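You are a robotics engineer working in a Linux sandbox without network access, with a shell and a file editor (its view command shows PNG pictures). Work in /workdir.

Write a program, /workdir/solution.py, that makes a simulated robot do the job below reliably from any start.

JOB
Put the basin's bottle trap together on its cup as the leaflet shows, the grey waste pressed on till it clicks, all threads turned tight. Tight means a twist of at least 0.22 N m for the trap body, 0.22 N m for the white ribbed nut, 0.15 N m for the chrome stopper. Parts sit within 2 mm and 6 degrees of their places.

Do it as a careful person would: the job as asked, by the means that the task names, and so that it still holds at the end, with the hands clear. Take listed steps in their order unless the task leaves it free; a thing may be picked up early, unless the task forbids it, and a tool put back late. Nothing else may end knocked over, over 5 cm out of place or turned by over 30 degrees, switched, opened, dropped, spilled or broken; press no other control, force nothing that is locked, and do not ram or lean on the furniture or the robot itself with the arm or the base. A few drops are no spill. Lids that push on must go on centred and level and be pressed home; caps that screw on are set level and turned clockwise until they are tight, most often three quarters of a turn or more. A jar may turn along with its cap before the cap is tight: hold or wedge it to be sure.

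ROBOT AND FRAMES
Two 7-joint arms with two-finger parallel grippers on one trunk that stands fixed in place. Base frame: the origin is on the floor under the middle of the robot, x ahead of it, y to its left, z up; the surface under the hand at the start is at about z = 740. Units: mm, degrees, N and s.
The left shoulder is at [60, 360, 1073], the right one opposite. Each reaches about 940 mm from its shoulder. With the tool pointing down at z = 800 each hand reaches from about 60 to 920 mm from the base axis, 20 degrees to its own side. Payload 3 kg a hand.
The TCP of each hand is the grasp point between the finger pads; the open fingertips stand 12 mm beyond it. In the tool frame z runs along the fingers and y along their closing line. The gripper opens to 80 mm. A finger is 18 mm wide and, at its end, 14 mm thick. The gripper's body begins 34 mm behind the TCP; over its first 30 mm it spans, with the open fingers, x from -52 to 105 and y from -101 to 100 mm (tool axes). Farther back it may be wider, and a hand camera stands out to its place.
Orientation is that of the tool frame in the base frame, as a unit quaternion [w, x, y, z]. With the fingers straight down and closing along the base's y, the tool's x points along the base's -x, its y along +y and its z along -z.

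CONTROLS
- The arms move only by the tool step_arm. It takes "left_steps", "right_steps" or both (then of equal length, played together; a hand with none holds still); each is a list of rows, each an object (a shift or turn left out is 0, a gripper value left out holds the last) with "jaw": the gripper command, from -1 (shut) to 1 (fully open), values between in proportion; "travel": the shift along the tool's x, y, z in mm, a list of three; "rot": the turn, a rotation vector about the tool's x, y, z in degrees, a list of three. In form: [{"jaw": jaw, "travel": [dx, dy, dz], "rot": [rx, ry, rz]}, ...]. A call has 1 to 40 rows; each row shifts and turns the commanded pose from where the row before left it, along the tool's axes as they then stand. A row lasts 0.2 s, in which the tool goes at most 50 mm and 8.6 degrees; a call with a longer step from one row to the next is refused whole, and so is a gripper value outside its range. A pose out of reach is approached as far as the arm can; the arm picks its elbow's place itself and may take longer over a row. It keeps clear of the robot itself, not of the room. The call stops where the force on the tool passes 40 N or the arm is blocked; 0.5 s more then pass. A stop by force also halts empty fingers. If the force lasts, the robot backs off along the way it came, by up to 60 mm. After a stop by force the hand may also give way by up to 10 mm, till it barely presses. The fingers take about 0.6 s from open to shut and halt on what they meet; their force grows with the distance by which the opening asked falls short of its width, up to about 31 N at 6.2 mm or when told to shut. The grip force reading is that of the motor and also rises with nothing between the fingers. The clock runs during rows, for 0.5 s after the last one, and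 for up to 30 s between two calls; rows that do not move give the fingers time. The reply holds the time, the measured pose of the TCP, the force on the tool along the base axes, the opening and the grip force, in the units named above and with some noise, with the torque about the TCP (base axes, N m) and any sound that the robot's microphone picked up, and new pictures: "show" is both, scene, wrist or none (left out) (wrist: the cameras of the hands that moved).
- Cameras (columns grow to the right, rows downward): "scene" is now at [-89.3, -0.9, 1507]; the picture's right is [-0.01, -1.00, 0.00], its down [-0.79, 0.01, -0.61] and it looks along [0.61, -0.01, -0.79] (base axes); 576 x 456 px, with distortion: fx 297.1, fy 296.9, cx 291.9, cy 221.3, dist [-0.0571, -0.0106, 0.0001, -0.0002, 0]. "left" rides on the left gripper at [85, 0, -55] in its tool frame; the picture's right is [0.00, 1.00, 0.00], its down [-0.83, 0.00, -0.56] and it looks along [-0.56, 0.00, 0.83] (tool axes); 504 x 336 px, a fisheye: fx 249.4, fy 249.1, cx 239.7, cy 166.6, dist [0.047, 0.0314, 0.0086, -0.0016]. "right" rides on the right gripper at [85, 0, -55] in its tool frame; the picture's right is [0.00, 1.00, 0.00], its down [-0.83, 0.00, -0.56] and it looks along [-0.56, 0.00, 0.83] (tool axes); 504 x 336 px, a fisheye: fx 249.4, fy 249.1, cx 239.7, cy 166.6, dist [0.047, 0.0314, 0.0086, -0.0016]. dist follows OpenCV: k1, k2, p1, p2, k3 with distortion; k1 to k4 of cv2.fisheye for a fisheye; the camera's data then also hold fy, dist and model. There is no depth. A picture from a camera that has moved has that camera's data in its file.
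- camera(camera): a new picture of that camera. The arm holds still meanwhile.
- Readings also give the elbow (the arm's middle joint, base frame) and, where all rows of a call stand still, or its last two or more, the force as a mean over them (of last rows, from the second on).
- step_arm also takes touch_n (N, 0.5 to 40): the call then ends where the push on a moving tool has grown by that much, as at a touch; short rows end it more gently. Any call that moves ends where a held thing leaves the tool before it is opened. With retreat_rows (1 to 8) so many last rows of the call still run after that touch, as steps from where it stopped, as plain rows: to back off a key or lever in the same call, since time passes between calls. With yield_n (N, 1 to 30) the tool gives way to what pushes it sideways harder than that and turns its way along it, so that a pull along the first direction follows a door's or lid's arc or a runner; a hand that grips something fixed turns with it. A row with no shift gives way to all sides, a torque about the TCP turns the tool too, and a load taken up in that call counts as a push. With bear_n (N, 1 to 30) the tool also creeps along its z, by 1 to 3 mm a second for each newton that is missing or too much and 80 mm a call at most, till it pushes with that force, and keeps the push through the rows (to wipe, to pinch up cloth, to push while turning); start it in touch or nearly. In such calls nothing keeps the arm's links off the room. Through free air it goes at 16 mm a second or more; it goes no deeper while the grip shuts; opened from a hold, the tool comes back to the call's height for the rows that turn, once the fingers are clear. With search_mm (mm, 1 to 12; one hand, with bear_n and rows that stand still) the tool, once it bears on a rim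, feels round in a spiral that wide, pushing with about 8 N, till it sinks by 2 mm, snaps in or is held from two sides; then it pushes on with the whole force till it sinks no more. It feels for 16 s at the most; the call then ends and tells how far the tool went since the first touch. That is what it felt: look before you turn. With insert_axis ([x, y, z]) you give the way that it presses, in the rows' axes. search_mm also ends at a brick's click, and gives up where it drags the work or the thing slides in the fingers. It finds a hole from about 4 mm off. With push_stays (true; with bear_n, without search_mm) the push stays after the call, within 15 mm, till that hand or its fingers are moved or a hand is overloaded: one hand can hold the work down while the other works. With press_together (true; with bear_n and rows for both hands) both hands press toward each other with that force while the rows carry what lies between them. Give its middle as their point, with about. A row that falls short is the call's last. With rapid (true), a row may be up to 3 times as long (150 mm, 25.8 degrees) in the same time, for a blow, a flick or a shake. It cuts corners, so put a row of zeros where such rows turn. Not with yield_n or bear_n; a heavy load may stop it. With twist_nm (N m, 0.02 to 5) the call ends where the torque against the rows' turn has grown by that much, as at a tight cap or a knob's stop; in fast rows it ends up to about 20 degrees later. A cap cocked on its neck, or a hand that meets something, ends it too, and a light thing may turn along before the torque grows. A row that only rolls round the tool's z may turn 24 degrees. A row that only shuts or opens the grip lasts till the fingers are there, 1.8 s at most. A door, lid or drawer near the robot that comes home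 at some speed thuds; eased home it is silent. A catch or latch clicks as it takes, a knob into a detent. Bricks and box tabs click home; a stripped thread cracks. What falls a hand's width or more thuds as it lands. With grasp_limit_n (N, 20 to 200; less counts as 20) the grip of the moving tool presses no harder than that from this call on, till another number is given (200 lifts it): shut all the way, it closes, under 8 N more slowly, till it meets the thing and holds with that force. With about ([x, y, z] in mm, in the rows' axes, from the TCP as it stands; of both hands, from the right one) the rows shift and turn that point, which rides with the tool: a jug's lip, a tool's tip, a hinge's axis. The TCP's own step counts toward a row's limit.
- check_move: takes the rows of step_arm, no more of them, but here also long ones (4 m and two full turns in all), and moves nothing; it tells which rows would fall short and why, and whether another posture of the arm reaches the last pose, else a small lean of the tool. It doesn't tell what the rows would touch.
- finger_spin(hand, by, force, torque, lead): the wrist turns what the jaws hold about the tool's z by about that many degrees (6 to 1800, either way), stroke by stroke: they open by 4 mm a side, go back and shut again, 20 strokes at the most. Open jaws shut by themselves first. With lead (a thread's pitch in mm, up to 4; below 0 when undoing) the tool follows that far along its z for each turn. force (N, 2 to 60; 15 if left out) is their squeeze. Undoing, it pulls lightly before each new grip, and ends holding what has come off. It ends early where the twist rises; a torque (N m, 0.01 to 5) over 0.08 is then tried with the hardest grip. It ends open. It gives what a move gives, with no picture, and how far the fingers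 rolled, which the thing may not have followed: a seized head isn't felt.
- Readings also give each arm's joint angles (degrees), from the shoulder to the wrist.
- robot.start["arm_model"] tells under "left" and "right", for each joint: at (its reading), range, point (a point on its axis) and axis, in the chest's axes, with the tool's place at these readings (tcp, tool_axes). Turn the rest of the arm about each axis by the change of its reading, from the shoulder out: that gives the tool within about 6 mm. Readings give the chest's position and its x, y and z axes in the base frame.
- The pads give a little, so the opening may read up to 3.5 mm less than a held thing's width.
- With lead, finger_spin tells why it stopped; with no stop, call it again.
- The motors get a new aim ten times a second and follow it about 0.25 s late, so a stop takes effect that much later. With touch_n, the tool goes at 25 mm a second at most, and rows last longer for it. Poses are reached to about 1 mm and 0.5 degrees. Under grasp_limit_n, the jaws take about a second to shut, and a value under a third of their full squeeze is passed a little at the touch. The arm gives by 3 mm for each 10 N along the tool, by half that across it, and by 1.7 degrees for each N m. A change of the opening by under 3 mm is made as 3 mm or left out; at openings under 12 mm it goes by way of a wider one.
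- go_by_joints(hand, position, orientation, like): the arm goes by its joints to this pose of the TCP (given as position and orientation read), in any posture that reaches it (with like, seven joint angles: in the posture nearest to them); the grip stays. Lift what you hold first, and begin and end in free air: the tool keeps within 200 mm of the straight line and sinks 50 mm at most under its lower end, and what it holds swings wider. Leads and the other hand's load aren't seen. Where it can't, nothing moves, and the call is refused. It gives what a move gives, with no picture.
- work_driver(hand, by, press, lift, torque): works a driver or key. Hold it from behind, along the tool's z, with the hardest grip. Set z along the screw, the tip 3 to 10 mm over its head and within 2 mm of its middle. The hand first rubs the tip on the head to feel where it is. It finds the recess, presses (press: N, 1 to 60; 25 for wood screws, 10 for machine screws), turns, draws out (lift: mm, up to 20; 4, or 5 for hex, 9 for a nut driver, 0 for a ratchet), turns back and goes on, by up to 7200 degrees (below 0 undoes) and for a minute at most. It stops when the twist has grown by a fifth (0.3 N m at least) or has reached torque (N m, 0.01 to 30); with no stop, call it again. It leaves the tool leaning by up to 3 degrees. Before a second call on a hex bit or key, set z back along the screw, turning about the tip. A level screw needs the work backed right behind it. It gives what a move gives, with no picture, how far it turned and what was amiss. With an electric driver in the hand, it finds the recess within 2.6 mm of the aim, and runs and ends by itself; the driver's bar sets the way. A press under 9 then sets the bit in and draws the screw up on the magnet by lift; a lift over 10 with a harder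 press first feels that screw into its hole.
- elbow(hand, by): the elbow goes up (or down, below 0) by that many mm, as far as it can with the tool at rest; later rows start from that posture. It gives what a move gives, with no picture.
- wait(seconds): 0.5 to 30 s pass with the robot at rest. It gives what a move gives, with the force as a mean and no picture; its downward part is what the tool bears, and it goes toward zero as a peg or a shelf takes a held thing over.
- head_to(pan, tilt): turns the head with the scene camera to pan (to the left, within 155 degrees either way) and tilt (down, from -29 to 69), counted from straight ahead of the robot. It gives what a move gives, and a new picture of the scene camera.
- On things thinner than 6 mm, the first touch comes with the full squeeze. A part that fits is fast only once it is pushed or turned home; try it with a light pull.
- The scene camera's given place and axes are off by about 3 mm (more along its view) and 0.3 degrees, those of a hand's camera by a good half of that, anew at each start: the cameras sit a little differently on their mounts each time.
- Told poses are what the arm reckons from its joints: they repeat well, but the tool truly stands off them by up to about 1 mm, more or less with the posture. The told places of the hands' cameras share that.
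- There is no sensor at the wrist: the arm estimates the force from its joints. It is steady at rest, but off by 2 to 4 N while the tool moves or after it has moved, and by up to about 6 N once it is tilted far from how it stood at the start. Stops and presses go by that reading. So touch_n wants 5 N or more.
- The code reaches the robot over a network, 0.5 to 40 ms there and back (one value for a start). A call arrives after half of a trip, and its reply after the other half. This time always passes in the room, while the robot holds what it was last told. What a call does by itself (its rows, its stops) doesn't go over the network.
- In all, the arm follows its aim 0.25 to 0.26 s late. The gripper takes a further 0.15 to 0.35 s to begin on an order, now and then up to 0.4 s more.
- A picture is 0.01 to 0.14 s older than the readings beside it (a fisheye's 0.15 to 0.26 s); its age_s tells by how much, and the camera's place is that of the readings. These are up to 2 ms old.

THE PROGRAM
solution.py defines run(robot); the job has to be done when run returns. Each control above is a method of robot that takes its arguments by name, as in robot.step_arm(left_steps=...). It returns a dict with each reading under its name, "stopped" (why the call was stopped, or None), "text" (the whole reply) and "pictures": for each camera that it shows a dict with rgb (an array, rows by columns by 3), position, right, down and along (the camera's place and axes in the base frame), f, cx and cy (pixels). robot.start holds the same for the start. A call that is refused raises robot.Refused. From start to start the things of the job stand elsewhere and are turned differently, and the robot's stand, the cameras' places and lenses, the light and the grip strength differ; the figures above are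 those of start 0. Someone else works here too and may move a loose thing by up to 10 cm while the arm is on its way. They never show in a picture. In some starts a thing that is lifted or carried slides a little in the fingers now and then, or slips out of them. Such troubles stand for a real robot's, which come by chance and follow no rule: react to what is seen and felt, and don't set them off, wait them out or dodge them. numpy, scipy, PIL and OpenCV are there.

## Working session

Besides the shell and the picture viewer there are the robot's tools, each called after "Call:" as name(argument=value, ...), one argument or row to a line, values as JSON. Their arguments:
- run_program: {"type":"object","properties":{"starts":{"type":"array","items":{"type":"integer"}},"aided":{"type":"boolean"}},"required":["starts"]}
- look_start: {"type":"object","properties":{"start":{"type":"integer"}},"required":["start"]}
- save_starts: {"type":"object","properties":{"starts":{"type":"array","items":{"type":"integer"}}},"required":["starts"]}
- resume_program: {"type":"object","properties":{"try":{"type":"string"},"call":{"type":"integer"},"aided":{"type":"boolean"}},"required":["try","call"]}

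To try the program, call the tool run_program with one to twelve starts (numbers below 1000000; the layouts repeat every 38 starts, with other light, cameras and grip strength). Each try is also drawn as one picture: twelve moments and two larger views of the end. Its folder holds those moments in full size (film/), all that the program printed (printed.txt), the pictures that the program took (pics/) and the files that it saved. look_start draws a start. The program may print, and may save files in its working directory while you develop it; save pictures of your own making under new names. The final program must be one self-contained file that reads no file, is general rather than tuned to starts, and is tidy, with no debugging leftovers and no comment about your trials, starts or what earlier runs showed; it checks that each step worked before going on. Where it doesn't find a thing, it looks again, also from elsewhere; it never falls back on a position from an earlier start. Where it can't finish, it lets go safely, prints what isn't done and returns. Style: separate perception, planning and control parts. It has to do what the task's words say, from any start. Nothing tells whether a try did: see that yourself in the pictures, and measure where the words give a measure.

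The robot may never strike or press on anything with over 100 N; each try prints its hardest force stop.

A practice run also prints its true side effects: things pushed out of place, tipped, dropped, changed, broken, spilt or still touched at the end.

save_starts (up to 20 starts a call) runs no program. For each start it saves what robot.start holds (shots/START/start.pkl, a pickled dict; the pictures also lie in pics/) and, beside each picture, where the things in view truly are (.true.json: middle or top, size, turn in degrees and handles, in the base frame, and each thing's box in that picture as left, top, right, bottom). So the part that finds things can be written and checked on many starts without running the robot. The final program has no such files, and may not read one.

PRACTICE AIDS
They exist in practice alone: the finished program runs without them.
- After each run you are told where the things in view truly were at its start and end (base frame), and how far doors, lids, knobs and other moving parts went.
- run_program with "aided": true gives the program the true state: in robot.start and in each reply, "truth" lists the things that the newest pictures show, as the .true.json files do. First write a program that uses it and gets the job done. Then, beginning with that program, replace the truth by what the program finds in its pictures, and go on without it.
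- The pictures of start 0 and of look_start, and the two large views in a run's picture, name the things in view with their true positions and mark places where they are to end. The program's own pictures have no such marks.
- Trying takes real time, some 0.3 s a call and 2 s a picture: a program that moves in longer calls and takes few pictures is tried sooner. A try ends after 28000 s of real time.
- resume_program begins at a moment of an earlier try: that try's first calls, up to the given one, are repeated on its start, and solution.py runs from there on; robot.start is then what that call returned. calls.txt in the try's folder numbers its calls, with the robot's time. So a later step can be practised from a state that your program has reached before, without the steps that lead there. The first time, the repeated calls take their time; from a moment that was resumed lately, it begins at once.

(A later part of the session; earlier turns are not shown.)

```bash
cd /workdir && cat src/c_plans.py
```

```text
FINGER_COUNT = len(finger_balls(0))
MOST_LEAN = 52                # of the tool, when it picks a part up or sets it down
STAND_OFF = 55                # how far back along the tool a hand waits before it grips
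HOLDER_STAND_OFF = 130
AIM_ASIDE = 45                # where the trap stands, along the tool's x, to be seen past the fingers
REGRIP_COST = 25


def lean_of(tools):
    return 180 - tilt_of(tools)


def awkwardness(tools):
    """The cost of gripping with the tool leaning, or with one finger lower than the other."""
    return (lean_of(tools) / 25) ** 2 + (tools[..., 2, 1] / 0.12) ** 2


def crowding(world, tools, balls, but=()):
    """The cost of having things close to the hand at each pose; infinite where it would hit one."""
    room = room_of(lambda points: world.things_distance(points, but), tools, balls)
    return np.where(room < 4, np.inf, (np.maximum(22 - room, 0) / 7) ** 2)


def grazing(floor_distance, tools, balls, give=0):
    """The cost of having the hand close to the floor at each pose; infinite where it dips in by more than `give`."""
    fingers, palm = (room_of(floor_distance, tools, some) for some in np.split(balls, [FINGER_COUNT]))
    cost = (np.maximum(15 - palm, 0) / 4) ** 2 + np.maximum(-fingers, 0) ** 2 / 2
    return np.where((fingers + give > 0.3) & (palm + give > 5), cost, np.inf)


def unlikeness(tools, other):
    """How much tool poses differ from another: 1 for 30 mm, or for 20 degrees."""
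    return norm(norm((tools - other) * [2, 2, 2, 1 / 30]))


def ranked_plans(world, hand, tools, costs, stand_offs, apart=1.0):
    """Plans for those of some tool poses that the arm can take: the cheaper ones first, and no two much alike."""
    kinematics, ranked, given = hand.kinematics, np.argsort(costs)[:np.isfinite(costs).sum()], []
    for first in range(0, min(len(ranked), 1000), 100):
        batch = ranked[first:first + 100]
        joints, strain = kinematics.postures(tools[batch])
        waiting, reached = kinematics.solve(stand_offs[batch], joints)
        room = np.minimum(arm_room(world, kinematics, joints), arm_room(world, kinematics, waiting))
        total = np.where(reached & (room > 10), costs[batch] + strain + kinematics.strain(waiting), np.inf)
        for best in np.argsort(total)[:np.isfinite(total).sum()]:
            tool = tools[batch[best]]
            if all(unlikeness(tool, other) > apart for other in given):
                given.append(tool)
                yield Plan(total[best], tool, waiting[best])


def restings(name, grips, opening, give=0):
    """For each grip: the best pose in which to set the part on a floor at height 0, and what that costs."""
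    shape, balls = SHAPES[name], hand_balls(opening)
    poses, costs = np.zeros(grips.shape), np.full(len(grips), np.inf)
    tilts = REST_TILTS[name] + (65,) * PARTS[name].ring       # a ring that is let go leaning falls flat
    for tilt, roll in itertools.product(tilts, (-90, 90) if name == 'body' else steps(36)):
        pose = turn(Y, tilt) @ turn(Z, roll) @ shift(*-shape.middle)
        pose = moved(pose, -carry(pose, shape.hull)[:, 2].min() * Z)
        tools = pose @ grips
        cost = tilt / 3 + awkwardness(tools) + np.where(lean_of(tools) < MOST_LEAN + give, 0, np.inf)
        cost[cost < costs] += grazing(altitude, tools[cost < costs], balls, give)
        poses[cost < costs], costs = pose, np.minimum(cost, costs)
    return poses, costs


@functools.cache
def grip_choices(name):
    """The ways to grip a part, and what each costs in further handling.

    A straight grip is best. Any other serves to set the part down more upright or more freely.
    """
    part = PARTS[name]
    slanted = [shift(y=part.aside) @ turn(Y, slant) @ shift(z=part.grip - part.pivot) @ TOOL_DOWN
               for slant in np.arange(-180, 180, 7.5)]
    grips = np.array([handle @ turn(Z, heading) @ grip for handle in (shift(z=part.pivot), *part.spare_handles)
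                      for heading in steps(36) for grip in slanted])
    grips = grips[np.min([room_of(SHAPES[name].distance, grips @ shift(z=-back), hand_balls(part.opening))
                          for back in (0, 15, 35)], 0) > 0.5]
    costs = restings(name, grips, part.opening)[1] + REGRIP_COST * (lean_of(grips) > 1)
    return grips[np.isfinite(costs)], costs[np.isfinite(costs)]


def with_handy_top(thing):
    """A thing that is alike at both ends, with the higher or nearer end taken for its top."""
    if thing.pose[:3, 2] @ (2 * Z - X) > 0:
        return thing
    return Thing(thing.shape, thing.pose @ shift(z=thing.shape.height) @ turn(Y, 180))


def grip_plans(world, hand, name, tools, costs, opening):
    """Plans for those of some grips on a part for which there is room where it lies, the best first."""
    balls = hand_balls(opening)
    fair = (lean_of(tools) < MOST_LEAN) & (abs(tools[:, 2, 1]) < 0.45)
    tools, costs = tools[fair], (costs + awkwardness(tools))[fair] + grazing(world.floor_distance, tools[fair], balls)
    tools, costs = tools[np.isfinite(costs)], costs[np.isfinite(costs)]
    costs += sum(10 * (unlikeness(tools, misgrip) < 2) for misgrip in world.misgrips)
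    for back in (0, 15, 35, STAND_OFF):
        costs += crowding(world, tools @ shift(z=-back), balls, but=[name]) / 4
        costs += crowding(world, moved(tools, back * Z), balls, but=[name]) / 4
    return ranked_plans(world, hand, tools, costs, tools @ shift(z=-STAND_OFF))


def pick_plans(world, hand, name):
    """Plans for gripping a part so that it can be fitted, or set down better."""
    grips, costs = grip_choices(name)
    if name == 'body':
        costs = costs + 2 * (1 + grips[:, 0, 0])      # its outlet is best kept out of the camera's view
    return grip_plans(world, hand, name, world.things[name].pose @ grips, costs, PARTS[name].opening)


def foot_plans(world, hand, name):
    """Plans for gripping a part by its foot, if it lies upside down."""
    pose, part = world.things[name].pose, by_foot(name)
    slants, headings = np.array(list(itertools.product(range(-36, 37, 12), steps(36)))).T
    tools = np.array([pose @ turn(Z, heading) @ turn(Y, slant) @ shift(z=part.grip - abs(slant) / 8)
                      for slant, heading in zip(slants, headings)])
    return grip_plans(world, hand, name, tools, abs(slants) / 2, part.opening) if lean_of(pose) < MOST_LEAN else ()


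def pinch_plans(world, hand, name):
    """Plans for pinching a hemmed-in part across its girth, if only with the fingers' corners."""
    thing, opening = world.things[name], by_girth(name).opening
    length, fingers = thing.shape.height, finger_balls(opening)
    widest = max(thing.shape.pieces[0].tubes, key=lambda tube: tube[1])
    heights = [np.mean(widest[2:])] + ([0.15 * length, 0.6 * length] if length > 51 else [])
    tools = thing.pose @ np.array([shift(z=height) @ turn(Z, heading) @ turn(Y, slant) @ shift(z=-6)
                                   for height in heights for heading in steps(36) for slant in steps(36)])
    tools = moved(tools, np.maximum(1.2 - room_of(world.floor_distance, tools, fingers), 0)[:, None] * Z)
    tools = tools[np.min([room_of(thing.distance, tools @ shift(z=-back), hand_balls(opening))
                          for back in (0, 15, 35)], 0) > 1]
    return grip_plans(world, hand, name, tools, 0, opening)


def first_in_reach(world, hand, plans):
    """The first of the Plans to which the hand has a direct way, or else a roundabout one; or None."""
    plans, spare = itertools.tee(plans)
    direct = (plan for plan in itertools.islice(plans, 12) if can_reach(world, hand, plan))
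    roundabout = (plan for plan in itertools.islice(spare, 3) if can_reach(world, hand, plan, roundabout=True))
    return next(itertools.chain(direct, roundabout), None)


def board_spots(world, margin, spacing):
    return plan_grid(world.board, BOARD_HALF - margin, spacing).reshape(-1, 3)


def edge_risk(world, spots):
    """The cost of working toward the table's front edge, over which a part could roll."""
    return (np.minimum((spots - world.board[:3, 3]) @ world.board[:3, 0], 0) / 45) ** 2


def plan_lift(world, hand):
    """The poses by which a gripped part is lifted. From near the table's edge it is first brought in, low."""
    balls, middle = hand.balls(), carry(hand.pose, hand.load.middle[None])
    low = moved(hand.commanded, (6 + max(BOARD_Z - room_of(altitude, hand.pose, balls), 0)) * Z)
    ends = moved(low, np.vstack([0 * Z, *(circle(radius, 0, 16) for radius in (40, 70, 100, 130))]))
    tops = moved(ends, (STAND_OFF - 6) * Z)
    paths = np.concatenate([np.linspace(low, ends, 14), np.linspace(ends, tops, 5)])
    room = room_of(world.things_distance, paths, balls).min(0)
    joints, reached = hand.kinematics.solve(ends, hand.joints)
    free = reached & (room >= min(room[0] - 1, 12)) & (room_of(world.floor_distance, paths, balls).min(0) > 3)
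    costs = edge_risk(world, middle + (ends - low)[:, :3, 3]) + norm((ends - low)[:, :3, 3]) / 15
    costs += hand.kinematics.strain(joints)
    best = np.where(free & (arm_room(world, hand.kinematics, joints) > 10), costs, np.inf).argmin()
    return low, ends[best], tops[best]


def elbow_room(world, spots):
    """How far spots on the board are from everything that stands up from it."""
    distances = [world.things_distance(spots + height * Z) for height in (5, 30, 80)]
    return np.min(distances + [rails.distance(spots) for rails in world.rails], 0)


def overshadowing(traps, height, parts):
    """The cost of having a trap of that height close to the wrist when a part is picked up."""
    wrists = parts - 0.25 * height * X
    return (np.maximum(70 + 0.55 * height - norm((wrists - traps)[..., :2]), 0) / 25) ** 2


def stretch_to(hand, points):
    """The strain of pointing the tool down at each of the points; infinite out of reach."""
    return hand.kinematics.postures(np.array([shift(*point) @ TOOL_DOWN for point in points]))[1]


def plan_work_spots(world, hands):
    """Spots on the board with their costs for building the trap: in easy reach of both hands, with room round them."""
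    spots = board_spots(world, 50, 20)
    spots = spots[abs(spots[:, 1]) < 200]
    costs = (np.maximum(100 - elbow_room(world, spots), 0) / 15) ** 2 + (spots[:, 1] / 120) ** 2
    costs += edge_risk(world, spots)
    height = 0
    for name, part in PARTS.items():
        if name in world.things:
            costs += overshadowing(spots, height, world.things[name].middle)
        height = max(height, part.seat + SHAPES[name].height)
    return spots, costs + sum(stretch_to(hand, spots + [AIM_ASIDE, 0, 270]) for hand in hands)


def plan_slide(world, hands):
    """The shift along the board that takes the trap to the best work spot with nothing in the way."""
    place, world = world.things['cup'].pose[:3, 3], world.but_with('cup', None)
    spots, costs = plan_work_spots(world, hands)
    room = elbow_room(world, np.linspace(place, spots, 12))
    costs = np.where(room.min(0) > min(room[0, 0] - 3, 66), costs + norm(spots - place) / 200, np.inf)
    return (spots[costs.argmin()] - place) * np.isfinite(costs.min())


def plan_spare_spots(world, hand, pickers):
    """Spots on the board with their costs for setting the held part down, in reach of one of the pickers."""
    reach = hand.load.shape.reach
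    spots = board_spots(world, 15 + reach * 0.8, 35)
    room = elbow_room(world, spots) - reach
    costs = (np.maximum(60 - room, 0) / 25) ** 2 + norm(spots - hand.pose[:3, 3]) / 200 + edge_risk(world, spots)
    costs += np.min([stretch_to(picker, spots + 100 * Z) for picker in pickers], 0)
    if 'cup' in world.things:
        costs += overshadowing(world.things['cup'].middle, world.things['cup'].shape.height, spots)
    return spots, np.where(room > 0, costs, np.inf)


def plan_set_down(world, hand, name, spots, spot_costs, pickers=()):
    """The Plan for resting the held part on one of the spots, or None.

    If there are `pickers`, one of those hands is to get a good grip on it there.
    """
    grip, balls = inverse(hand.load.pose), hand_balls(hand.gripped.opening)
    (resting,), (cost,) = restings(name, grip[None], hand.gripped.opening, give=10)
    order = np.argsort(spot_costs)[:60]
    poses = np.array([shift(*spots[i]) @ turn(Z, heading) @ resting for i in order for heading in steps(18)])
    tools = poses @ grip
    costs = cost + np.repeat(spot_costs[order], 18) + crowding(world, tools, hand.balls())
    costs += norm((tools - hand.pose)[:, :3, 0]) + 3 * poses[:, 0, 2]     # a lying part's top should face the robot
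    for away in (tools, tools @ shift(z=-STAND_OFF), moved(tools, STAND_OFF * Z)):
        costs += crowding(world, away, balls) / 2
    plans = ranked_plans(world, hand, tools, costs, moved(tools, STAND_OFF * Z), apart=2.2 if pickers else 1.0)
    if not pickers:
        return first_in_reach(world, hand, plans)

    def with_next_pick(plan):
        then = world.but_with(name, Thing(hand.load.shape, plan.tool @ hand.load.pose))
        picks = [next(pick_plans(then, picker, name), None) for picker in pickers]
        return plan.cost + 2 * min([pick.cost for pick in picks if pick], default=200)

    plans = sorted(itertools.islice(plans, 24 if tilt_of(resting) > 1 else 6), key=with_next_pick)
    return first_in_reach(world, hand, plans)


def plan_hand_over(world, giver, taker, name):
    """The Plans by which two hands meet in the air, so that the taker gets a straight grip on the part; or None."""
    part, world = PARTS[name], world.but_with(name, None)
    across = -90 if giver.side == 'left' else 90
    ways = [turn(Z, across + veer) @ turn(Y, 90) @ turn(Z, roll) for veer in (-25, 0, 25) for roll in (135, 225)]
    tools = np.array([moved(way, spot + height * Z)
                      for spot in board_spots(world, 70, 70) for height in (150, 230, 340) for way in ways])
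    costs = (tools[:, 2, 3] - BOARD_Z) / 50 + (tools[:, 1, 3] / 120) ** 2 + edge_risk(world, tools[:, :3, 3])
    grips = [giver.load.pose @ turn(Z, heading) @ shift(z=part.grip) @ TOOL_DOWN for heading in steps(36)]
    grips = np.array(sorted(grips, key=lambda grip: abs(grip[1, 1]))[:2])     # with the fingers across the giver's
    back = shift(z=-STAND_OFF)

    def roomy(poses):
        room = np.minimum(*(room_of(world.distance, some, hand_balls(80)) for some in (poses, poses @ back)))
        return np.where(room > 25, 0, np.inf)

    for give in itertools.islice(ranked_plans(world, giver, tools, costs + roomy(tools), tools, apart=0), 300):
        takes = give.tool @ grips
        for take in ranked_plans(world, taker, takes, roomy(takes), takes @ back):
            if take.cost < 5 and can_reach(world, giver, give) and can_reach(world, taker, take):
                return give, take
    return None


WOUND_UP, MIDWAY, RUN_OUT = 299, 164, 29      # the last joint's reserve in the course of a stroke
STROKE = WOUND_UP - RUN_OUT
TIGHTENING_TURN = 45
# Heights over the cup's foot at which the trap can be held against the twist on each thread.
HOLDS = {'body': (18, 25), 'nut': (18, 25, 50, 65, 85), 'stopper': (18, 25, 50, 65, 85, 167)}


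def plan_over(world, hand, height, grip, reserve=MIDWAY, headings=steps(24), aside=0):
    """The Plan for a grip on something that high on the trap, with about that reserve to roll on; or None.

    The hand is to arrive that far `aside`, back along the tool's x.
    """
    kinematics = hand.kinematics
    tools = np.array([world.things['cup'].pose @ shift(z=height) @ turn(Z, heading) @ grip for heading in headings])
    joints, costs = kinematics.postures(tools)
    waiting, reached = kinematics.solve(tools @ shift(-aside), joints)
    costs += np.where(reached, abs(kinematics.reserve(joints) - reserve) / 60, np.inf)
    costs += crowding(world, tools, hand.balls(), but=['cup'])
    best = costs.argmin()
    return Plan(costs[best], tools[best], waiting[best]) if np.isfinite(costs[best]) else None


def side_grips(shape, name):
    """Grips from the side by which the trap can be held while that part is tightened, and their costs."""
    grips = np.array([turn(Z, heading) @ shift(z=height) @ turn(Y, 90 + pitch) @ turn(Z, roll) @ shift(z=-3)
                      for heading in steps(24) for height in HOLDS[name] for pitch in (0, 7, 14, 21)
                      for roll in (0, 180)])
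    room = np.min([room_of(shape.distance, grips @ shift(z=-back), hand_balls(gap))
                   for back, gap in ((0, 68), (0, 80), (25, 80), (50, 80))], 0).reshape(24, -1)
    swing = range(-1, 5 if name == 'body' else 2)     # in steps of heading: the outlet turns with the body
    room = np.min([np.roll(room, -step, 0) for step in swing], 0).ravel()
    return grips[room > 3], np.maximum(6 - room[room > 3], 0)


def plan_hold(world, hand, holder, name):
    """How the holder keeps the trap still while the hand, now over it, tightens a part; or None.

    It gives the hand's roll from where it is, how far it must lift the trap for the holder to fit,
    and the holder's Plan.
    """
    trap, balls = world.things['cup'], hand_balls(80)
    world, shared = world.but_with('cup', trap), copy.copy(world)
    grips, grip_costs = side_grips(trap.shape, name)
    rolls = hand.reserve - np.arange(WOUND_UP, RUN_OUT + TIGHTENING_TURN, -15)
    top = placed(hand.pose, carry(trap.pose, (PARTS[name].seat + PARTS[name].grip) * Z[None])[0])
    tops = np.array([top @ turn(Z, roll) for roll in rolls])
    swept = hand_balls(PARTS[name].opening)
    swept = np.vstack([np.c_[carry(turn(Z, degrees), swept[:, :3]), swept[:, 3]]
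                       for degrees in np.linspace(0, TIGHTENING_TURN, 4)])
    for lift in (0, 45, 70, 100, 130):
        tools = moved(trap.pose, lift * Z) @ grips
        costs = grip_costs + sum(crowding(world, tools @ shift(z=-back), balls, but=['cup'])
                                 for back in np.linspace(0, HOLDER_STAND_OFF, 5)) / 3
        costs[room_of(world.floor_distance, tools, balls) < 10] = np.inf
        costs[tools[:, 1, 2] * (1 if holder.side == 'right' else -1) < 0.1] = np.inf
        plans = ranked_plans(world, holder, tools, costs, tools @ shift(z=-HOLDER_STAND_OFF), apart=0)
        for plan in (plan for plan in plans if plan.cost < 12):
            middles = carry(plan.tool, balls[:, :3]) - lift * Z
            room = room_of(lambda points: (norm(points[..., None, :] - middles) - balls[:, 3]).min(-1), tops, swept)
            shared.idle_arm = hand.bulk(rolls[room.argmax()])
            if room.max() > 14 and can_reach(shared, holder, plan):
                return rolls[room.argmax()], lift, plan
    return None
```

```bash
cd /workdir && cat src/d_control.py
```

```text
# ======================================================================
# Control
# ======================================================================

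DESCENT = 9.0             # the longest row on the way down, so that a stop by force comes in time
CARRYING = 15.0           # the longest row with a part in the fingers


class Refusal(Trouble):
    """A move was not begun."""


def touched(reply):
    """Whether a call ended at the touch that it was told to feel for."""
    return 'as much as was asked' in (reply['stopped'] or '')


def rows_between(start, end, stride):
    """Rows of step_arm that lead straight from one pose to another."""
    change = inverse(start) @ end
    twist = Rotation.from_matrix(change[:3, :3]).as_rotvec()
    count = int(np.ceil(max(norm(change[:3, 3]) / stride, np.degrees(norm(twist)) / 7, 1)))
    return [{'travel': (change[:3, 3] @ cv2.Rodrigues(twist * row / count)[0] / count).tolist(),
             'rot': np.degrees(twist / count).tolist()} for row in range(count)]


class Rig:
    """The robot and its newest readings."""

    def __init__(self, robot):
        self.robot = robot
        self.readings = dict(robot.start)
        self.sounds = ''
        self.world = World()
        chest = shift(*robot.start['chest position'])
        chest[:3, :3] = np.array(robot.start['chest axes']).T
        self.hands = [Hand(self, side, Kinematics(robot.start['arm_model'][side], chest))
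                      for side in ('left', 'right')]

    def call(self, control, **arguments):
        try:
            reply = getattr(self.robot, control)(**arguments)
        except self.robot.Refused as refusal:
            raise Refusal(f'{control} was refused: {refusal}') from refusal
        self.readings.update(reply)
        self.sounds += str(reply.get('heard') or '')
        return reply

    def other(self, hand):
        return self.hands[hand is self.hands[0]]

    def choose(self, what, planner):
        """The hand for which the planner gives the cheaper Plan, and that Plan. The other arm makes way."""
        options = []
        for hand in self.hands:
            self.world.idle_arm = self.other(hand).parked_bulk
            if plan := planner(hand):
                detour = not can_reach(self.world, hand, plan)
                options.append((plan.cost + 0.7 * hand.parked + 4 * hand.setbacks + 40 * detour, hand, plan))
        if not options:
            raise Refusal(f'neither hand can {what}')
        _, hand, plan = min(options, key=lambda option: option[0])
        self.other(hand).park()
        self.world.idle_arm = self.other(hand).bulk()
        return hand, plan

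    def look_at(self, target, distance, **wishes):
        """A picture of the target from whichever hand gets the better view."""
        hand, plan = self.choose('get a view', lambda hand: plan_look(self.world, hand, target, distance, **wishes))
        hand.travel(plan.tool, plan.joints)
        return hand.look()

    def look_round(self, target, distance, elevations):
        """Two pictures of the target from different sides."""
        first = self.look_at(target, distance, elevations=elevations)
        return [first, self.look_at(target, distance, elevations=elevations, unlike=[first])]

    def look_ahead(self):
        """A picture of the table from the head."""
        return View(self.call('head_to', pan=0, tilt=46)['pictures']['scene'])


class Hand:
    """One arm with its gripper and its camera."""

    def __init__(self, rig, side, kinematics):
        self.rig, self.side, self.kinematics = rig, side, kinematics
        self.mount = find_mount(rig.robot.start['pictures'][side])
        self.gripped = None       # the Part on which the fingers were last shut
        self.load = None          # the carried Thing, with its pose in the tool frame
        self.commanded = self.pose
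        self.parked, self.parked_bulk = False, None
        self.setbacks = 0         # how often it has failed with the present part

    def reading(self, name):
        return np.array(self.rig.readings[f'{self.side}_{name}'], float)

    @property
    def pose(self):
        pose = shift(*self.reading('position'))
        pose[:3, :3] = Rotation.from_quat(np.roll(self.reading('orientation'), -1)).as_matrix()
        return pose

    @property
    def joints(self):
        return self.reading('joint angles')

    @property
    def reserve(self):
        return self.kinematics.reserve(self.joints)

    @property
    def gap(self):
        return float(self.reading('finger_gap'))

    def balls(self):
        """Balls in the tool frame that cover the hand and what it holds."""
        balls = hand_balls(self.gap)
        if self.load is None:
            return balls
        hull = carry(self.load.pose, self.load.shape.hull)
        return np.vstack([balls, np.c_[hull, np.ones(len(hull))]])

    def bulk(self, roll=0):
        """Balls in the base frame that cover the hand and the forearm; a few big ones do for a parked hand."""
        middles, radii = self.kinematics.arm_balls(self.joints[None])
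        balls = np.array([[0, 0, -70, 115.0], [0, 0, -180, 75]]) if self.parked else self.balls()
        middles = np.vstack([middles[0], carry(self.pose @ turn(Z, roll), balls[:, :3])])
        return np.c_[middles, np.r_[radii, balls[:, 3]]]

    def play(self, rows, **options):
        """Runs rows of step_arm, up to the first stop."""
        self.parked = False
        for first in range(0, len(rows), 40):
            reply = self.rig.call('step_arm', **{f'{self.side}_steps': rows[first:first + 40]}, **options)
            start = end = self.commanded
            for row in rows[first:first + 40]:
                end = end @ shift(*row.get('travel', ())) @ turn(row.get('rot', 0 * Z), 1)
            way = (end - start)[:3, 3]
            if touched(reply):
                end = moved(start, way * ((self.pose - start)[:3, 3] @ way) / (way @ way))
            elif reply['stopped'] or norm((self.pose - end)[:3, 3]) > 10 + norm(self.reading('ft_force')):
                end = self.pose
            self.commanded = end
            if reply['stopped']:
                break
        return reply

    def rows_to(self, target, stride):
        return rows_between(self.commanded, target, stride)

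    def rows_through(self, poses, stride):
        legs = itertools.pairwise([self.commanded, *poses])
        return [row for start, end in legs for row in rows_between(start, end, stride)]

    def go(self, rows, **options):
        """Runs rows that should meet nothing."""
        return self.unhindered(self.play(rows, **options))

    def unhindered(self, reply):
        if reply['stopped']:
            raise Trouble(f"the {self.side} hand was stopped: {reply['stopped']}")
        return reply

    def move(self, target, stride=25.0):
        """Goes straight to a pose through free air."""
        way, stride = (target - self.commanded)[:3, 3], min(stride, CARRYING) if self.load else stride
        self.go(self.rows_to(target, min(stride, DESCENT) if way[2] < -0.3 * norm(way) else stride))
        self.check_arrival(target)

    def check_arrival(self, target):
        off = norm(self.pose[:3, 3] - target[:3, 3])
        if off > 12:
            raise Trouble(f'the {self.side} hand fell {off:.0f} mm short')

    def align(self, target, within=0.2):
        """Comes to a pose so that the foot of the load, or else the TCP, is exactly over its place.

        The joints stick a little, so the hand comes in the same way each time and aims off by what it missed.
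        """
        foot = self.load.pose if self.load else np.eye(4)
        sideways = np.cross(Z, target[:3, 3] - self.kinematics.points[0])
        aim = target
        for attempt in range(8):
            self.move(moved(aim, 5 * sideways / norm(sideways) + 10 * Z), 12.0)
            self.go(self.rows_to(aim, 3.0) + [{}])
            miss = ((self.pose - target) @ foot)[:3, 3] * [1, 1, 0]
            if norm(miss) < within + 0.04 * attempt:
                break
            aim = moved(aim, -miss / min(attempt + 1, 2))
        print('   aligned', attempt, miss[:2].round(2), (aim - target)[:2, 3].round(1))

    def feel(self, target, force=8.0, stride=2.0):
        """Goes straight toward a pose until it meets something with that force; tells whether it did."""
        reply = self.play(self.rows_to(target, stride), touch_n=force)
        if 'left the tool' in (reply['stopped'] or ''):
            self.unhindered(reply)
        return bool(reply['stopped'])

    def press(self, depth, force):
        """Goes down, by at most that depth and what the arm gives, until it pushes with that force."""
        depth += 0.7 * force
        stride = max(depth / 39.9, 1.0)
        return self.feel(moved(self.commanded, -depth * Z), force - 2 * stride, stride)

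    def rise(self, height, stride=25.0):
        self.move(moved(self.commanded, height * Z), stride)

    def roll(self, degrees, stride=23.0):
        """Rows that turn the tool about its own axis; clockwise, when it points down."""
        count = int(np.ceil(abs(degrees) / stride))
        return [{'rot': [0, 0, degrees / count]}] * count if count else [{}]

    def travel(self, goal, joints):
        """Goes to a pose anywhere: in a swing if the hand is empty and has a direct way, and otherwise gently."""
        task = self.rig.world, self, goal, joints
        self.rig.world.idle_arm = self.rig.other(self).bulk()
        if not self.load and (route := plan_route(*task)):
            with contextlib.suppress(Refusal):
                return self.swing(goal, *route)
        way = (self.load and plan_carry(*task)) or plan_detour(*task)
        if way is None:
            raise Refusal(f'there is no free way for the {self.side} hand')
        self.convey(goal, *way)

    def swing(self, goal, start, end, end_joints):
        """Goes to a pose by the joints, with a straight bit before and after."""
        if not np.allclose(start, self.pose):
            self.move(start)
        postures = np.linspace(self.joints, end_joints, 2 + int(abs(end_joints - self.joints)[:6].max() / 70))[1:]
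        for pose, posture in zip([*self.kinematics.forward(postures)[0][:-1], end], postures):
            self.take_posture(pose, posture)
        if not np.allclose(end, goal):
            self.move(goal)

    def convey(self, goal, path, postures):
        """Follows a way in rows, a stretch at a time, keeping the arm near the planned postures."""
        for poses, stretch in zip(np.array_split(path, len(path) // 5), np.array_split(postures, len(path) // 5)):
            self.go(self.rows_through(poses, CARRYING))
            if abs(self.joints - stretch[-1]).max() > 20 or norm((self.pose - poses[-1])[:3, 3]) > 5:
                with contextlib.suppress(Refusal):
                    self.take_posture(poses[-1], stretch[-1])
            self.check_arrival(poses[-1])
        self.move(goal)

    def take_posture(self, pose, joints):
        self.parked = False
        reply = self.rig.call('go_by_joints', hand=self.side, position=pose[:3, 3].tolist(), like=joints.tolist(),
                              orientation=np.roll(Rotation.from_matrix(pose[:3, :3]).as_quat(), 1).tolist())
        self.commanded = self.pose if reply['stopped'] else pose
        self.unhindered(reply)

    def park(self):
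        """Goes up and to its own side, out of the other arm's way."""
        if not self.parked:
            self.travel(*plan_rest(self.rig.world, self))
            if self.load is None:
                self.set_gap(80)
            self.parked = True
            self.parked_bulk = self.bulk()

    def set_gap(self, gap, limit=200):
        if abs(gap - self.gap) > 0.7:
            self.play([{'jaw': gap / 40 - 1}], grasp_limit_n=limit)

    def grip(self, part):
        """Shuts the fingers on a part; on a soft one so slowly that it does not jump."""
        self.gripped = part
        if part.soft:
            self.play([{'jaw': (part.width + more) / 40 - 1} for more in range(16, -1, -4)] + [{}] * 3)
        else:
            self.set_gap(0, limit=20 if part.aside else 200)
        if not self.holding:
            raise Trouble(f'the fingers shut to {self.gap:.0f} mm on the {part.title}')

    def let_go(self):
        self.set_gap(min(max(self.gripped.opening, self.gap + 11), 80))
        self.gripped = self.load = None

    @property
    def holding(self):
        """Whether the fingers feel something of the gripped part's width between them."""
        if self.gripped is None:
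            return False
        if self.gripped.soft:
            return self.reading('grip_force') > 1 and self.gap > 22
        return self.reading('grip_force') > 10 and abs(self.gap - self.gripped.width) < 4 and self.gap > 1

    def look(self, rows=()):
        """A picture from this hand's camera, with the arm at rest after the rows."""
        picture = self.go([*rows, {}], show='wrist')['pictures'][self.side]
        return View(picture, self.pose, self.mount, self.gap)
```

```bash
cd /workdir && sed -n 1,290p src/e_job.py
```

```text
# ======================================================================
# The job
# ======================================================================

ATTEMPTS = 12
FINGERTIP = 12.0          # beyond the TCP
HOVER = 18.0              # how high over the trap a part is held before it is put on


class Lookout:
    """Keeps the world up to date by looking."""

    def __init__(self, rig):
        self.rig, self.world = rig, rig.world
        self.false_leads = []     # places where a missing part seemed to be from afar, but was not

    def read_room(self):
        world = self.world
        views = [View(self.rig.robot.start['pictures']['scene'])]
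        world.board = find_board(views)
        world.wall = find_wall(views, world.board)
        for hand in self.rig.hands:
            hand.park()
        views = [self.rig.look_ahead()]
        world.board = find_board(views)
        world.wall, world.leaflet = find_wall(views, world.board), find_leaflet(views, world.board)
        views = self.overviews(world.board @ shift(35), (95, 270))
        world.board = find_board(views, world.board)
        self.search(views, list(PARTS), world.board @ shift(40), (224, 450))
        world.rails = [Thing(RAILS, shift(*world.things[name].middle[:2], BOARD_Z))
                       for name in ON_RAILS if name in world.things]

    def overviews(self, frame, half):
        """Pictures from above of an area of the table."""
        grid = plan_grid(frame, half, 185).swapaxes(0, 1)
        grid[1::2] = grid[1::2, ::-1].copy()
        ahead, views = heading_of(self.world.board[:3, 0]), []
        for target in grid.reshape(-1, 3):
            try:
                views.append(self.rig.look_at(target, 300, elevations=(78, 68), headings=(ahead, ahead + 180)))
            except Refusal:
                continue
        return views

    def search(self, views, names, frame, half):
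        found = find_parts(views, self.world, names, frame, half, self.false_leads[-3:]) if views else {}
        self.world.things.update({name: thing for name, (_, thing) in found.items()})

    def close_views(self, target, distance, elevations):
        """Pictures of a place from two sides; none if the hands can't get there."""
        try:
            return self.rig.look_round(target, distance, elevations)
        except Refusal:
            return []

    def study(self, name):
        """Looks closely at where a part is thought to be. Gives the views; none if it is not about there."""
        middle, elevations = self.world.things[name].middle, (75, 60, 48)
        views = (self.close_views(middle, 150 + SHAPES[name].reach, elevations)
                 or self.close_views(middle, 240, (*elevations, 38)))
        score, thing = study_part(views, self.world, name, middle)
        if SEEN < score < SURE:
            distance = norm(views[0].eye - middle)
            with contextlib.suppress(Refusal):
                views += [self.rig.look_at(thing.middle, distance, elevations=elevations, unlike=views)]
            score, thing = study_part(views, self.world, name, thing.middle)
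        misgrips = sum(norm(tool[:3, 3] - middle) < 50 for tool in self.world.misgrips)
        if score < min(SEEN + 0.05 * (1 + misgrips), CLEAR):
            return []
        self.world.things[name] = with_handy_top(thing) if name == 'pipe' else thing
        return views

    def locate(self, name):
        """Finds exactly how a part lies, searching ever more widely if need be. Gives the close views of it."""
        world = self.world
        for area in ('spot', 'near', 'table'):
            if area == 'near' and name in world.things:
                frame = placed(world.board, world.things[name].middle)
                self.search(self.close_views(frame[:3, 3], 300, (78, 65)), [name], frame, (140, 140))
            elif area == 'table':
                frame, loose = world.board @ shift(60), list(PARTS)[list(PARTS).index(name):]
                self.search(self.overviews(frame, (185, 462)), loose, frame, (290, 580))
            if name in world.things and (views := self.study(name)):
                self.false_leads.clear()
                return views
        if name in world.things:
            self.false_leads.append(world.things.pop(name).middle)
        raise Trouble(f'the {PARTS[name].title} is nowhere to be seen')

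    def locate_trap(self, name):
        """Finds where the trap stands and how it is turned, with that part on it or not. Gives the views of it."""
        trap, below = self.world.things['cup'], built(name, False)
        shapes = [below, below.topped(SHAPES[name], PARTS[name].lands), built(name)]
        for radius, distance in ((14, 150), (112, 250), (14, 150)):
            height = trap.shape.height
            views = self.rig.look_round(trap.middle + height / 5 * Z, distance + height / 3, (45, 55))
            score, pose = find_trap(views, shapes, trap.pose, radius)
            if score > (CLEAR if radius < 20 else SEEN):
                trap.pose = pose
                if radius < 20:
                    return views
        raise Trouble('the trap is not standing where it can be seen')

    def inspect(self, name):
        """The pose in which a part sits on the trap, in the trap's frame; None if it is not on it."""
        part, trap = PARTS[name], self.world.things['cup']
        views = self.locate_trap(name)
        trap.shape = built(name, False)
        score, pose = (find_ring_on_trap(views, self.world.board, trap, name) if part.ring
                       else find_on_trap(views, trap, name))
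        print('   inspect', name, round(score, 2), (pose[:3, 3] - part.seat * Z).round(1), tilt_of(pose).round(1))
        if score < CLEAR:
            return None
        trap.shape = trap.shape.topped(SHAPES[name], pose[2, 3] if pose[2, 3] > part.seat + 2 else part.seat)
        self.world.things.pop(name, None)
        return pose


class Fitter:
    """Puts the trap together, part by part."""

    def __init__(self, rig):
        self.rig, self.world, self.lookout = rig, rig.world, Lookout(rig)
        self.done = []
        self.aim_off = np.zeros(3)    # along the tool's axes, learnt from where a ring has caught on the rim

    @property
    def trap(self):
        return self.world.things['cup']

    # Picking up and setting down

    def choose_grip(self, name):
        """The hand and the Plan for gripping a loose part, and the Part that tells how it is then handled."""
        def planner(hand):
            return first_in_reach(self.world, hand, plans(self.world, hand, name))

        for plans, part in ((foot_plans, by_foot(name)), (pick_plans, PARTS[name]), (pinch_plans, by_girth(name))):
            with contextlib.suppress(Refusal):
                return *self.rig.choose('grip it', planner), part
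        raise Refusal(f'neither hand can grip the {part.title}')

    def pick(self, name):
        """Grips a loose part and lifts it. Gives the hand that holds it."""
        world, views = self.world, self.lookout.locate(name)
        hand, plan, part = self.choose_grip(name)
        hand.set_gap(part.opening)
        hand.travel(plan.tool @ shift(z=-STAND_OFF), plan.joints)
        world.misgrips.append(plan.tool)      # until it has worked
        thing, view = world.things[name], hand.look()
        pose = fit(thing.shape, thing.pose, views + [view], (2, 2, 0.3, 0, 0, 0))
        if fitness(thing.shape, pose, [view]) < 0.5 * fitness(thing.shape, pose, views):
            raise Trouble(f'the {part.title} no longer lies as it did')
        grip = inverse(thing.pose) @ plan.tool
        hand.move(pose @ grip @ shift(z=-35))
        hand.feel(pose @ grip, stride=3.0)
        if norm((pose @ grip - hand.pose)[:3, 3]) > 4:
            raise Trouble(f'the fingers met something on the way to the {part.title}')
        hand.grip(part)
        world.misgrips.pop()
        x, _, z = (inverse(hand.pose) @ pose @ grip)[:3, 3]
        hand.load = Thing(world.things.pop(name).shape, shift(x, 0, z) @ inverse(grip))
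        self.check_load(hand, name, hand.look(hand.rows_through(plan_lift(world, hand), 12.0)))
        return hand

    def check_load(self, hand, name, view):
        """Makes sure that the part is still held, and notes how it sits in the fingers."""
        if not hand.holding:
            raise Trouble(f'the {PARTS[name].title} slipped out of the fingers')
        if not hand.gripped.soft:
            hand.load = find_load(view, name, hand.load)

    def set_down(self, hand, name, to_work=False):
        """Rests the held part on the board: where it can be gripped better, or where the trap is to be built."""
        world, pickers = self.world, () if to_work else self.able_hands(name)
        spots = plan_work_spots(world, self.rig.hands) if to_work else plan_spare_spots(world, hand, pickers)
        if not (plan := plan_set_down(world, hand, name, *spots, pickers)):
            raise Trouble(f'there is no room to set the {PARTS[name].title} down')
        hand.travel(moved(plan.tool, STAND_OFF * Z), plan.joints)
        hand.rise(20 - STAND_OFF, 12.0)
        hand.press(30, 9.0)
        world.things[name] = Thing(hand.load.shape, hand.pose @ hand.load.pose)
        hand.let_go()
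        hand.go(hand.rows_to(hand.commanded @ shift(z=-STAND_OFF), 15.0))

    def hand_over(self, giver, name):
        """Passes a part that is held by its foot to the other hand, which takes it by its top. Gives that hand."""
        taker, part = self.rig.other(giver), PARTS[name]
        if not (plans := plan_hand_over(self.world, giver, taker, name)):
            raise Trouble(f'there is no room to turn the {part.title} over')
        give, take = plans
        giver.travel(give.tool, give.joints)
        taker.set_gap(part.opening)
        taker.travel(take.tool @ shift(z=-STAND_OFF), take.joints)
        grip = inverse(give.tool @ giver.load.pose) @ take.tool
        self.check_load(giver, name, giver.look())
        if taker.feel(placed(take.tool, (giver.pose @ giver.load.pose @ grip)[:3, 3]), 10.0, 3.0):
            raise Trouble(f'the fingers met something on the way to the {part.title}')
        taker.grip(part)
        taker.load = Thing(giver.load.shape, inverse(grip))
        giver.let_go()
        giver.move(giver.commanded @ shift(z=-STAND_OFF), 10.0)
        giver.park()
        self.world.idle_arm = giver.bulk()
        self.check_load(taker, name, taker.look())
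        return taker

    def able_hands(self, name):
        """The hands that can bring that part over the trap where it now stands."""
        hands, world, grip = self.rig.hands, self.world.but_with(name, None), shift(z=PARTS[name].grip) @ TOOL_DOWN
        return [hand for hand in hands
                if self.done and plan_over(world, hand, self.trap.shape.height + HOVER, grip, aside=AIM_ASIDE)] or hands

    def fetch(self, name):
        """Gives a hand that holds the part straight from above, after as many new grips as that takes."""
        for _ in range(5):
            hand = self.pick(name)
            if lean_of(hand.load.pose) > 160 and not PARTS[name].ring:
                hand = self.hand_over(hand, name)
            elif hand not in self.able_hands(name):
                hand.setbacks += 3
            elif hand.gripped is PARTS[name] and lean_of(hand.load.pose) < 5:
                return hand
            self.set_down(hand, name)
        raise Trouble(f'the {PARTS[name].title} cannot be gripped straight')

    # Putting parts on

    def take_aim(self, hand, name):
        """Brings the held part over the trap, after a look at both from next to there."""
        trap = self.trap
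        for _ in range(2):
            plan = plan_over(self.world, hand, trap.shape.height + HOVER, inverse(hand.load.pose),
                             WOUND_UP if PARTS[name].pitch else MIDWAY, aside=AIM_ASIDE)
            if plan is None:
                raise Trouble(f'the {hand.side} hand cannot get over the trap')
            hand.travel(plan.tool @ shift(-AIM_ASIDE), plan.joints)
            view = hand.look()
            self.check_load(hand, name, view)
            score, pose = find_top([view], trap, [Thing(hand.load.shape, view.tool @ hand.load.pose)])
            if score > CLEAR:
                trap.pose = pose
                return hand.move(plan.tool)
            self.lookout.locate_trap(name)
        raise Trouble('the top of the trap cannot be made out')

    def bring_over(self, hand, height, within=0.2):
        """Holds the part level, with its foot over the middle of the trap at that height."""
        goal = placed(levelled(hand.commanded @ hand.load.pose), self.trap.pose[:3, 3] + height * Z)
        hand.align(goal @ inverse(hand.load.pose) @ shift(*self.aim_off), within)

    def height_of_load(self, hand):
        return (hand.pose @ hand.load.pose - self.trap.pose)[2, 3]

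    def lower(self, hand, name):
        """Lowers the held part onto the trap as far as it goes easily; tells whether it got past the trap's rim."""
        part = PARTS[name]
        if part.soft:
            self.bring_over(hand, part.meets + 4, within=2)
            hand.load = find_load(hand.look([{}] * 3), name, hand.load)
        self.bring_over(hand, part.meets + 2.5)
        hand.press(self.height_of_load(hand) - part.lands, 9.0)
        print('   landed', name, round(self.height_of_load(hand) - part.lands, 1), (hand.pose @ hand.load.pose - self.trap.pose)[:2, 3].round(1))
        if part.aside:
            slant = find_ring_slant(hand.look(), hand.load, self.trap)
            if norm(slant) > 3:
                self.aim_off -= 0.5 * slant / norm(slant)
            return norm(slant) <= 3
        past_rim = max(part.meets - 5, part.lands + 2.4)
        if self.height_of_load(hand) > past_rim:
            self.check_load(hand, name, hand.look())
        return self.height_of_load(hand) <= past_rim

    def put_on(self, hand, name):
        """Leaves the held part on the trap, started in its thread or its fit."""
        part, self.rig.sounds = PARTS[name], ''
        for _ in range(1 if part.ring else 3):
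            self.take_aim(hand, name)
            if self.lower(hand, name):
                break
            hand.rise(self.trap.shape.height + HOVER - self.height_of_load(hand), 4.0)
        else:
            raise Trouble(f'the {part.title} caught on the rim')
        if part.pitch:
            self.stroke(hand, part, min(STROKE, hand.reserve - RUN_OUT), 2.5)
        elif name in ('waste', 'gasket'):
            hand.press(part.lands - part.seat + 3, 18.0)
            print('   pushed', name, round(self.height_of_load(hand) - part.seat, 1))
```

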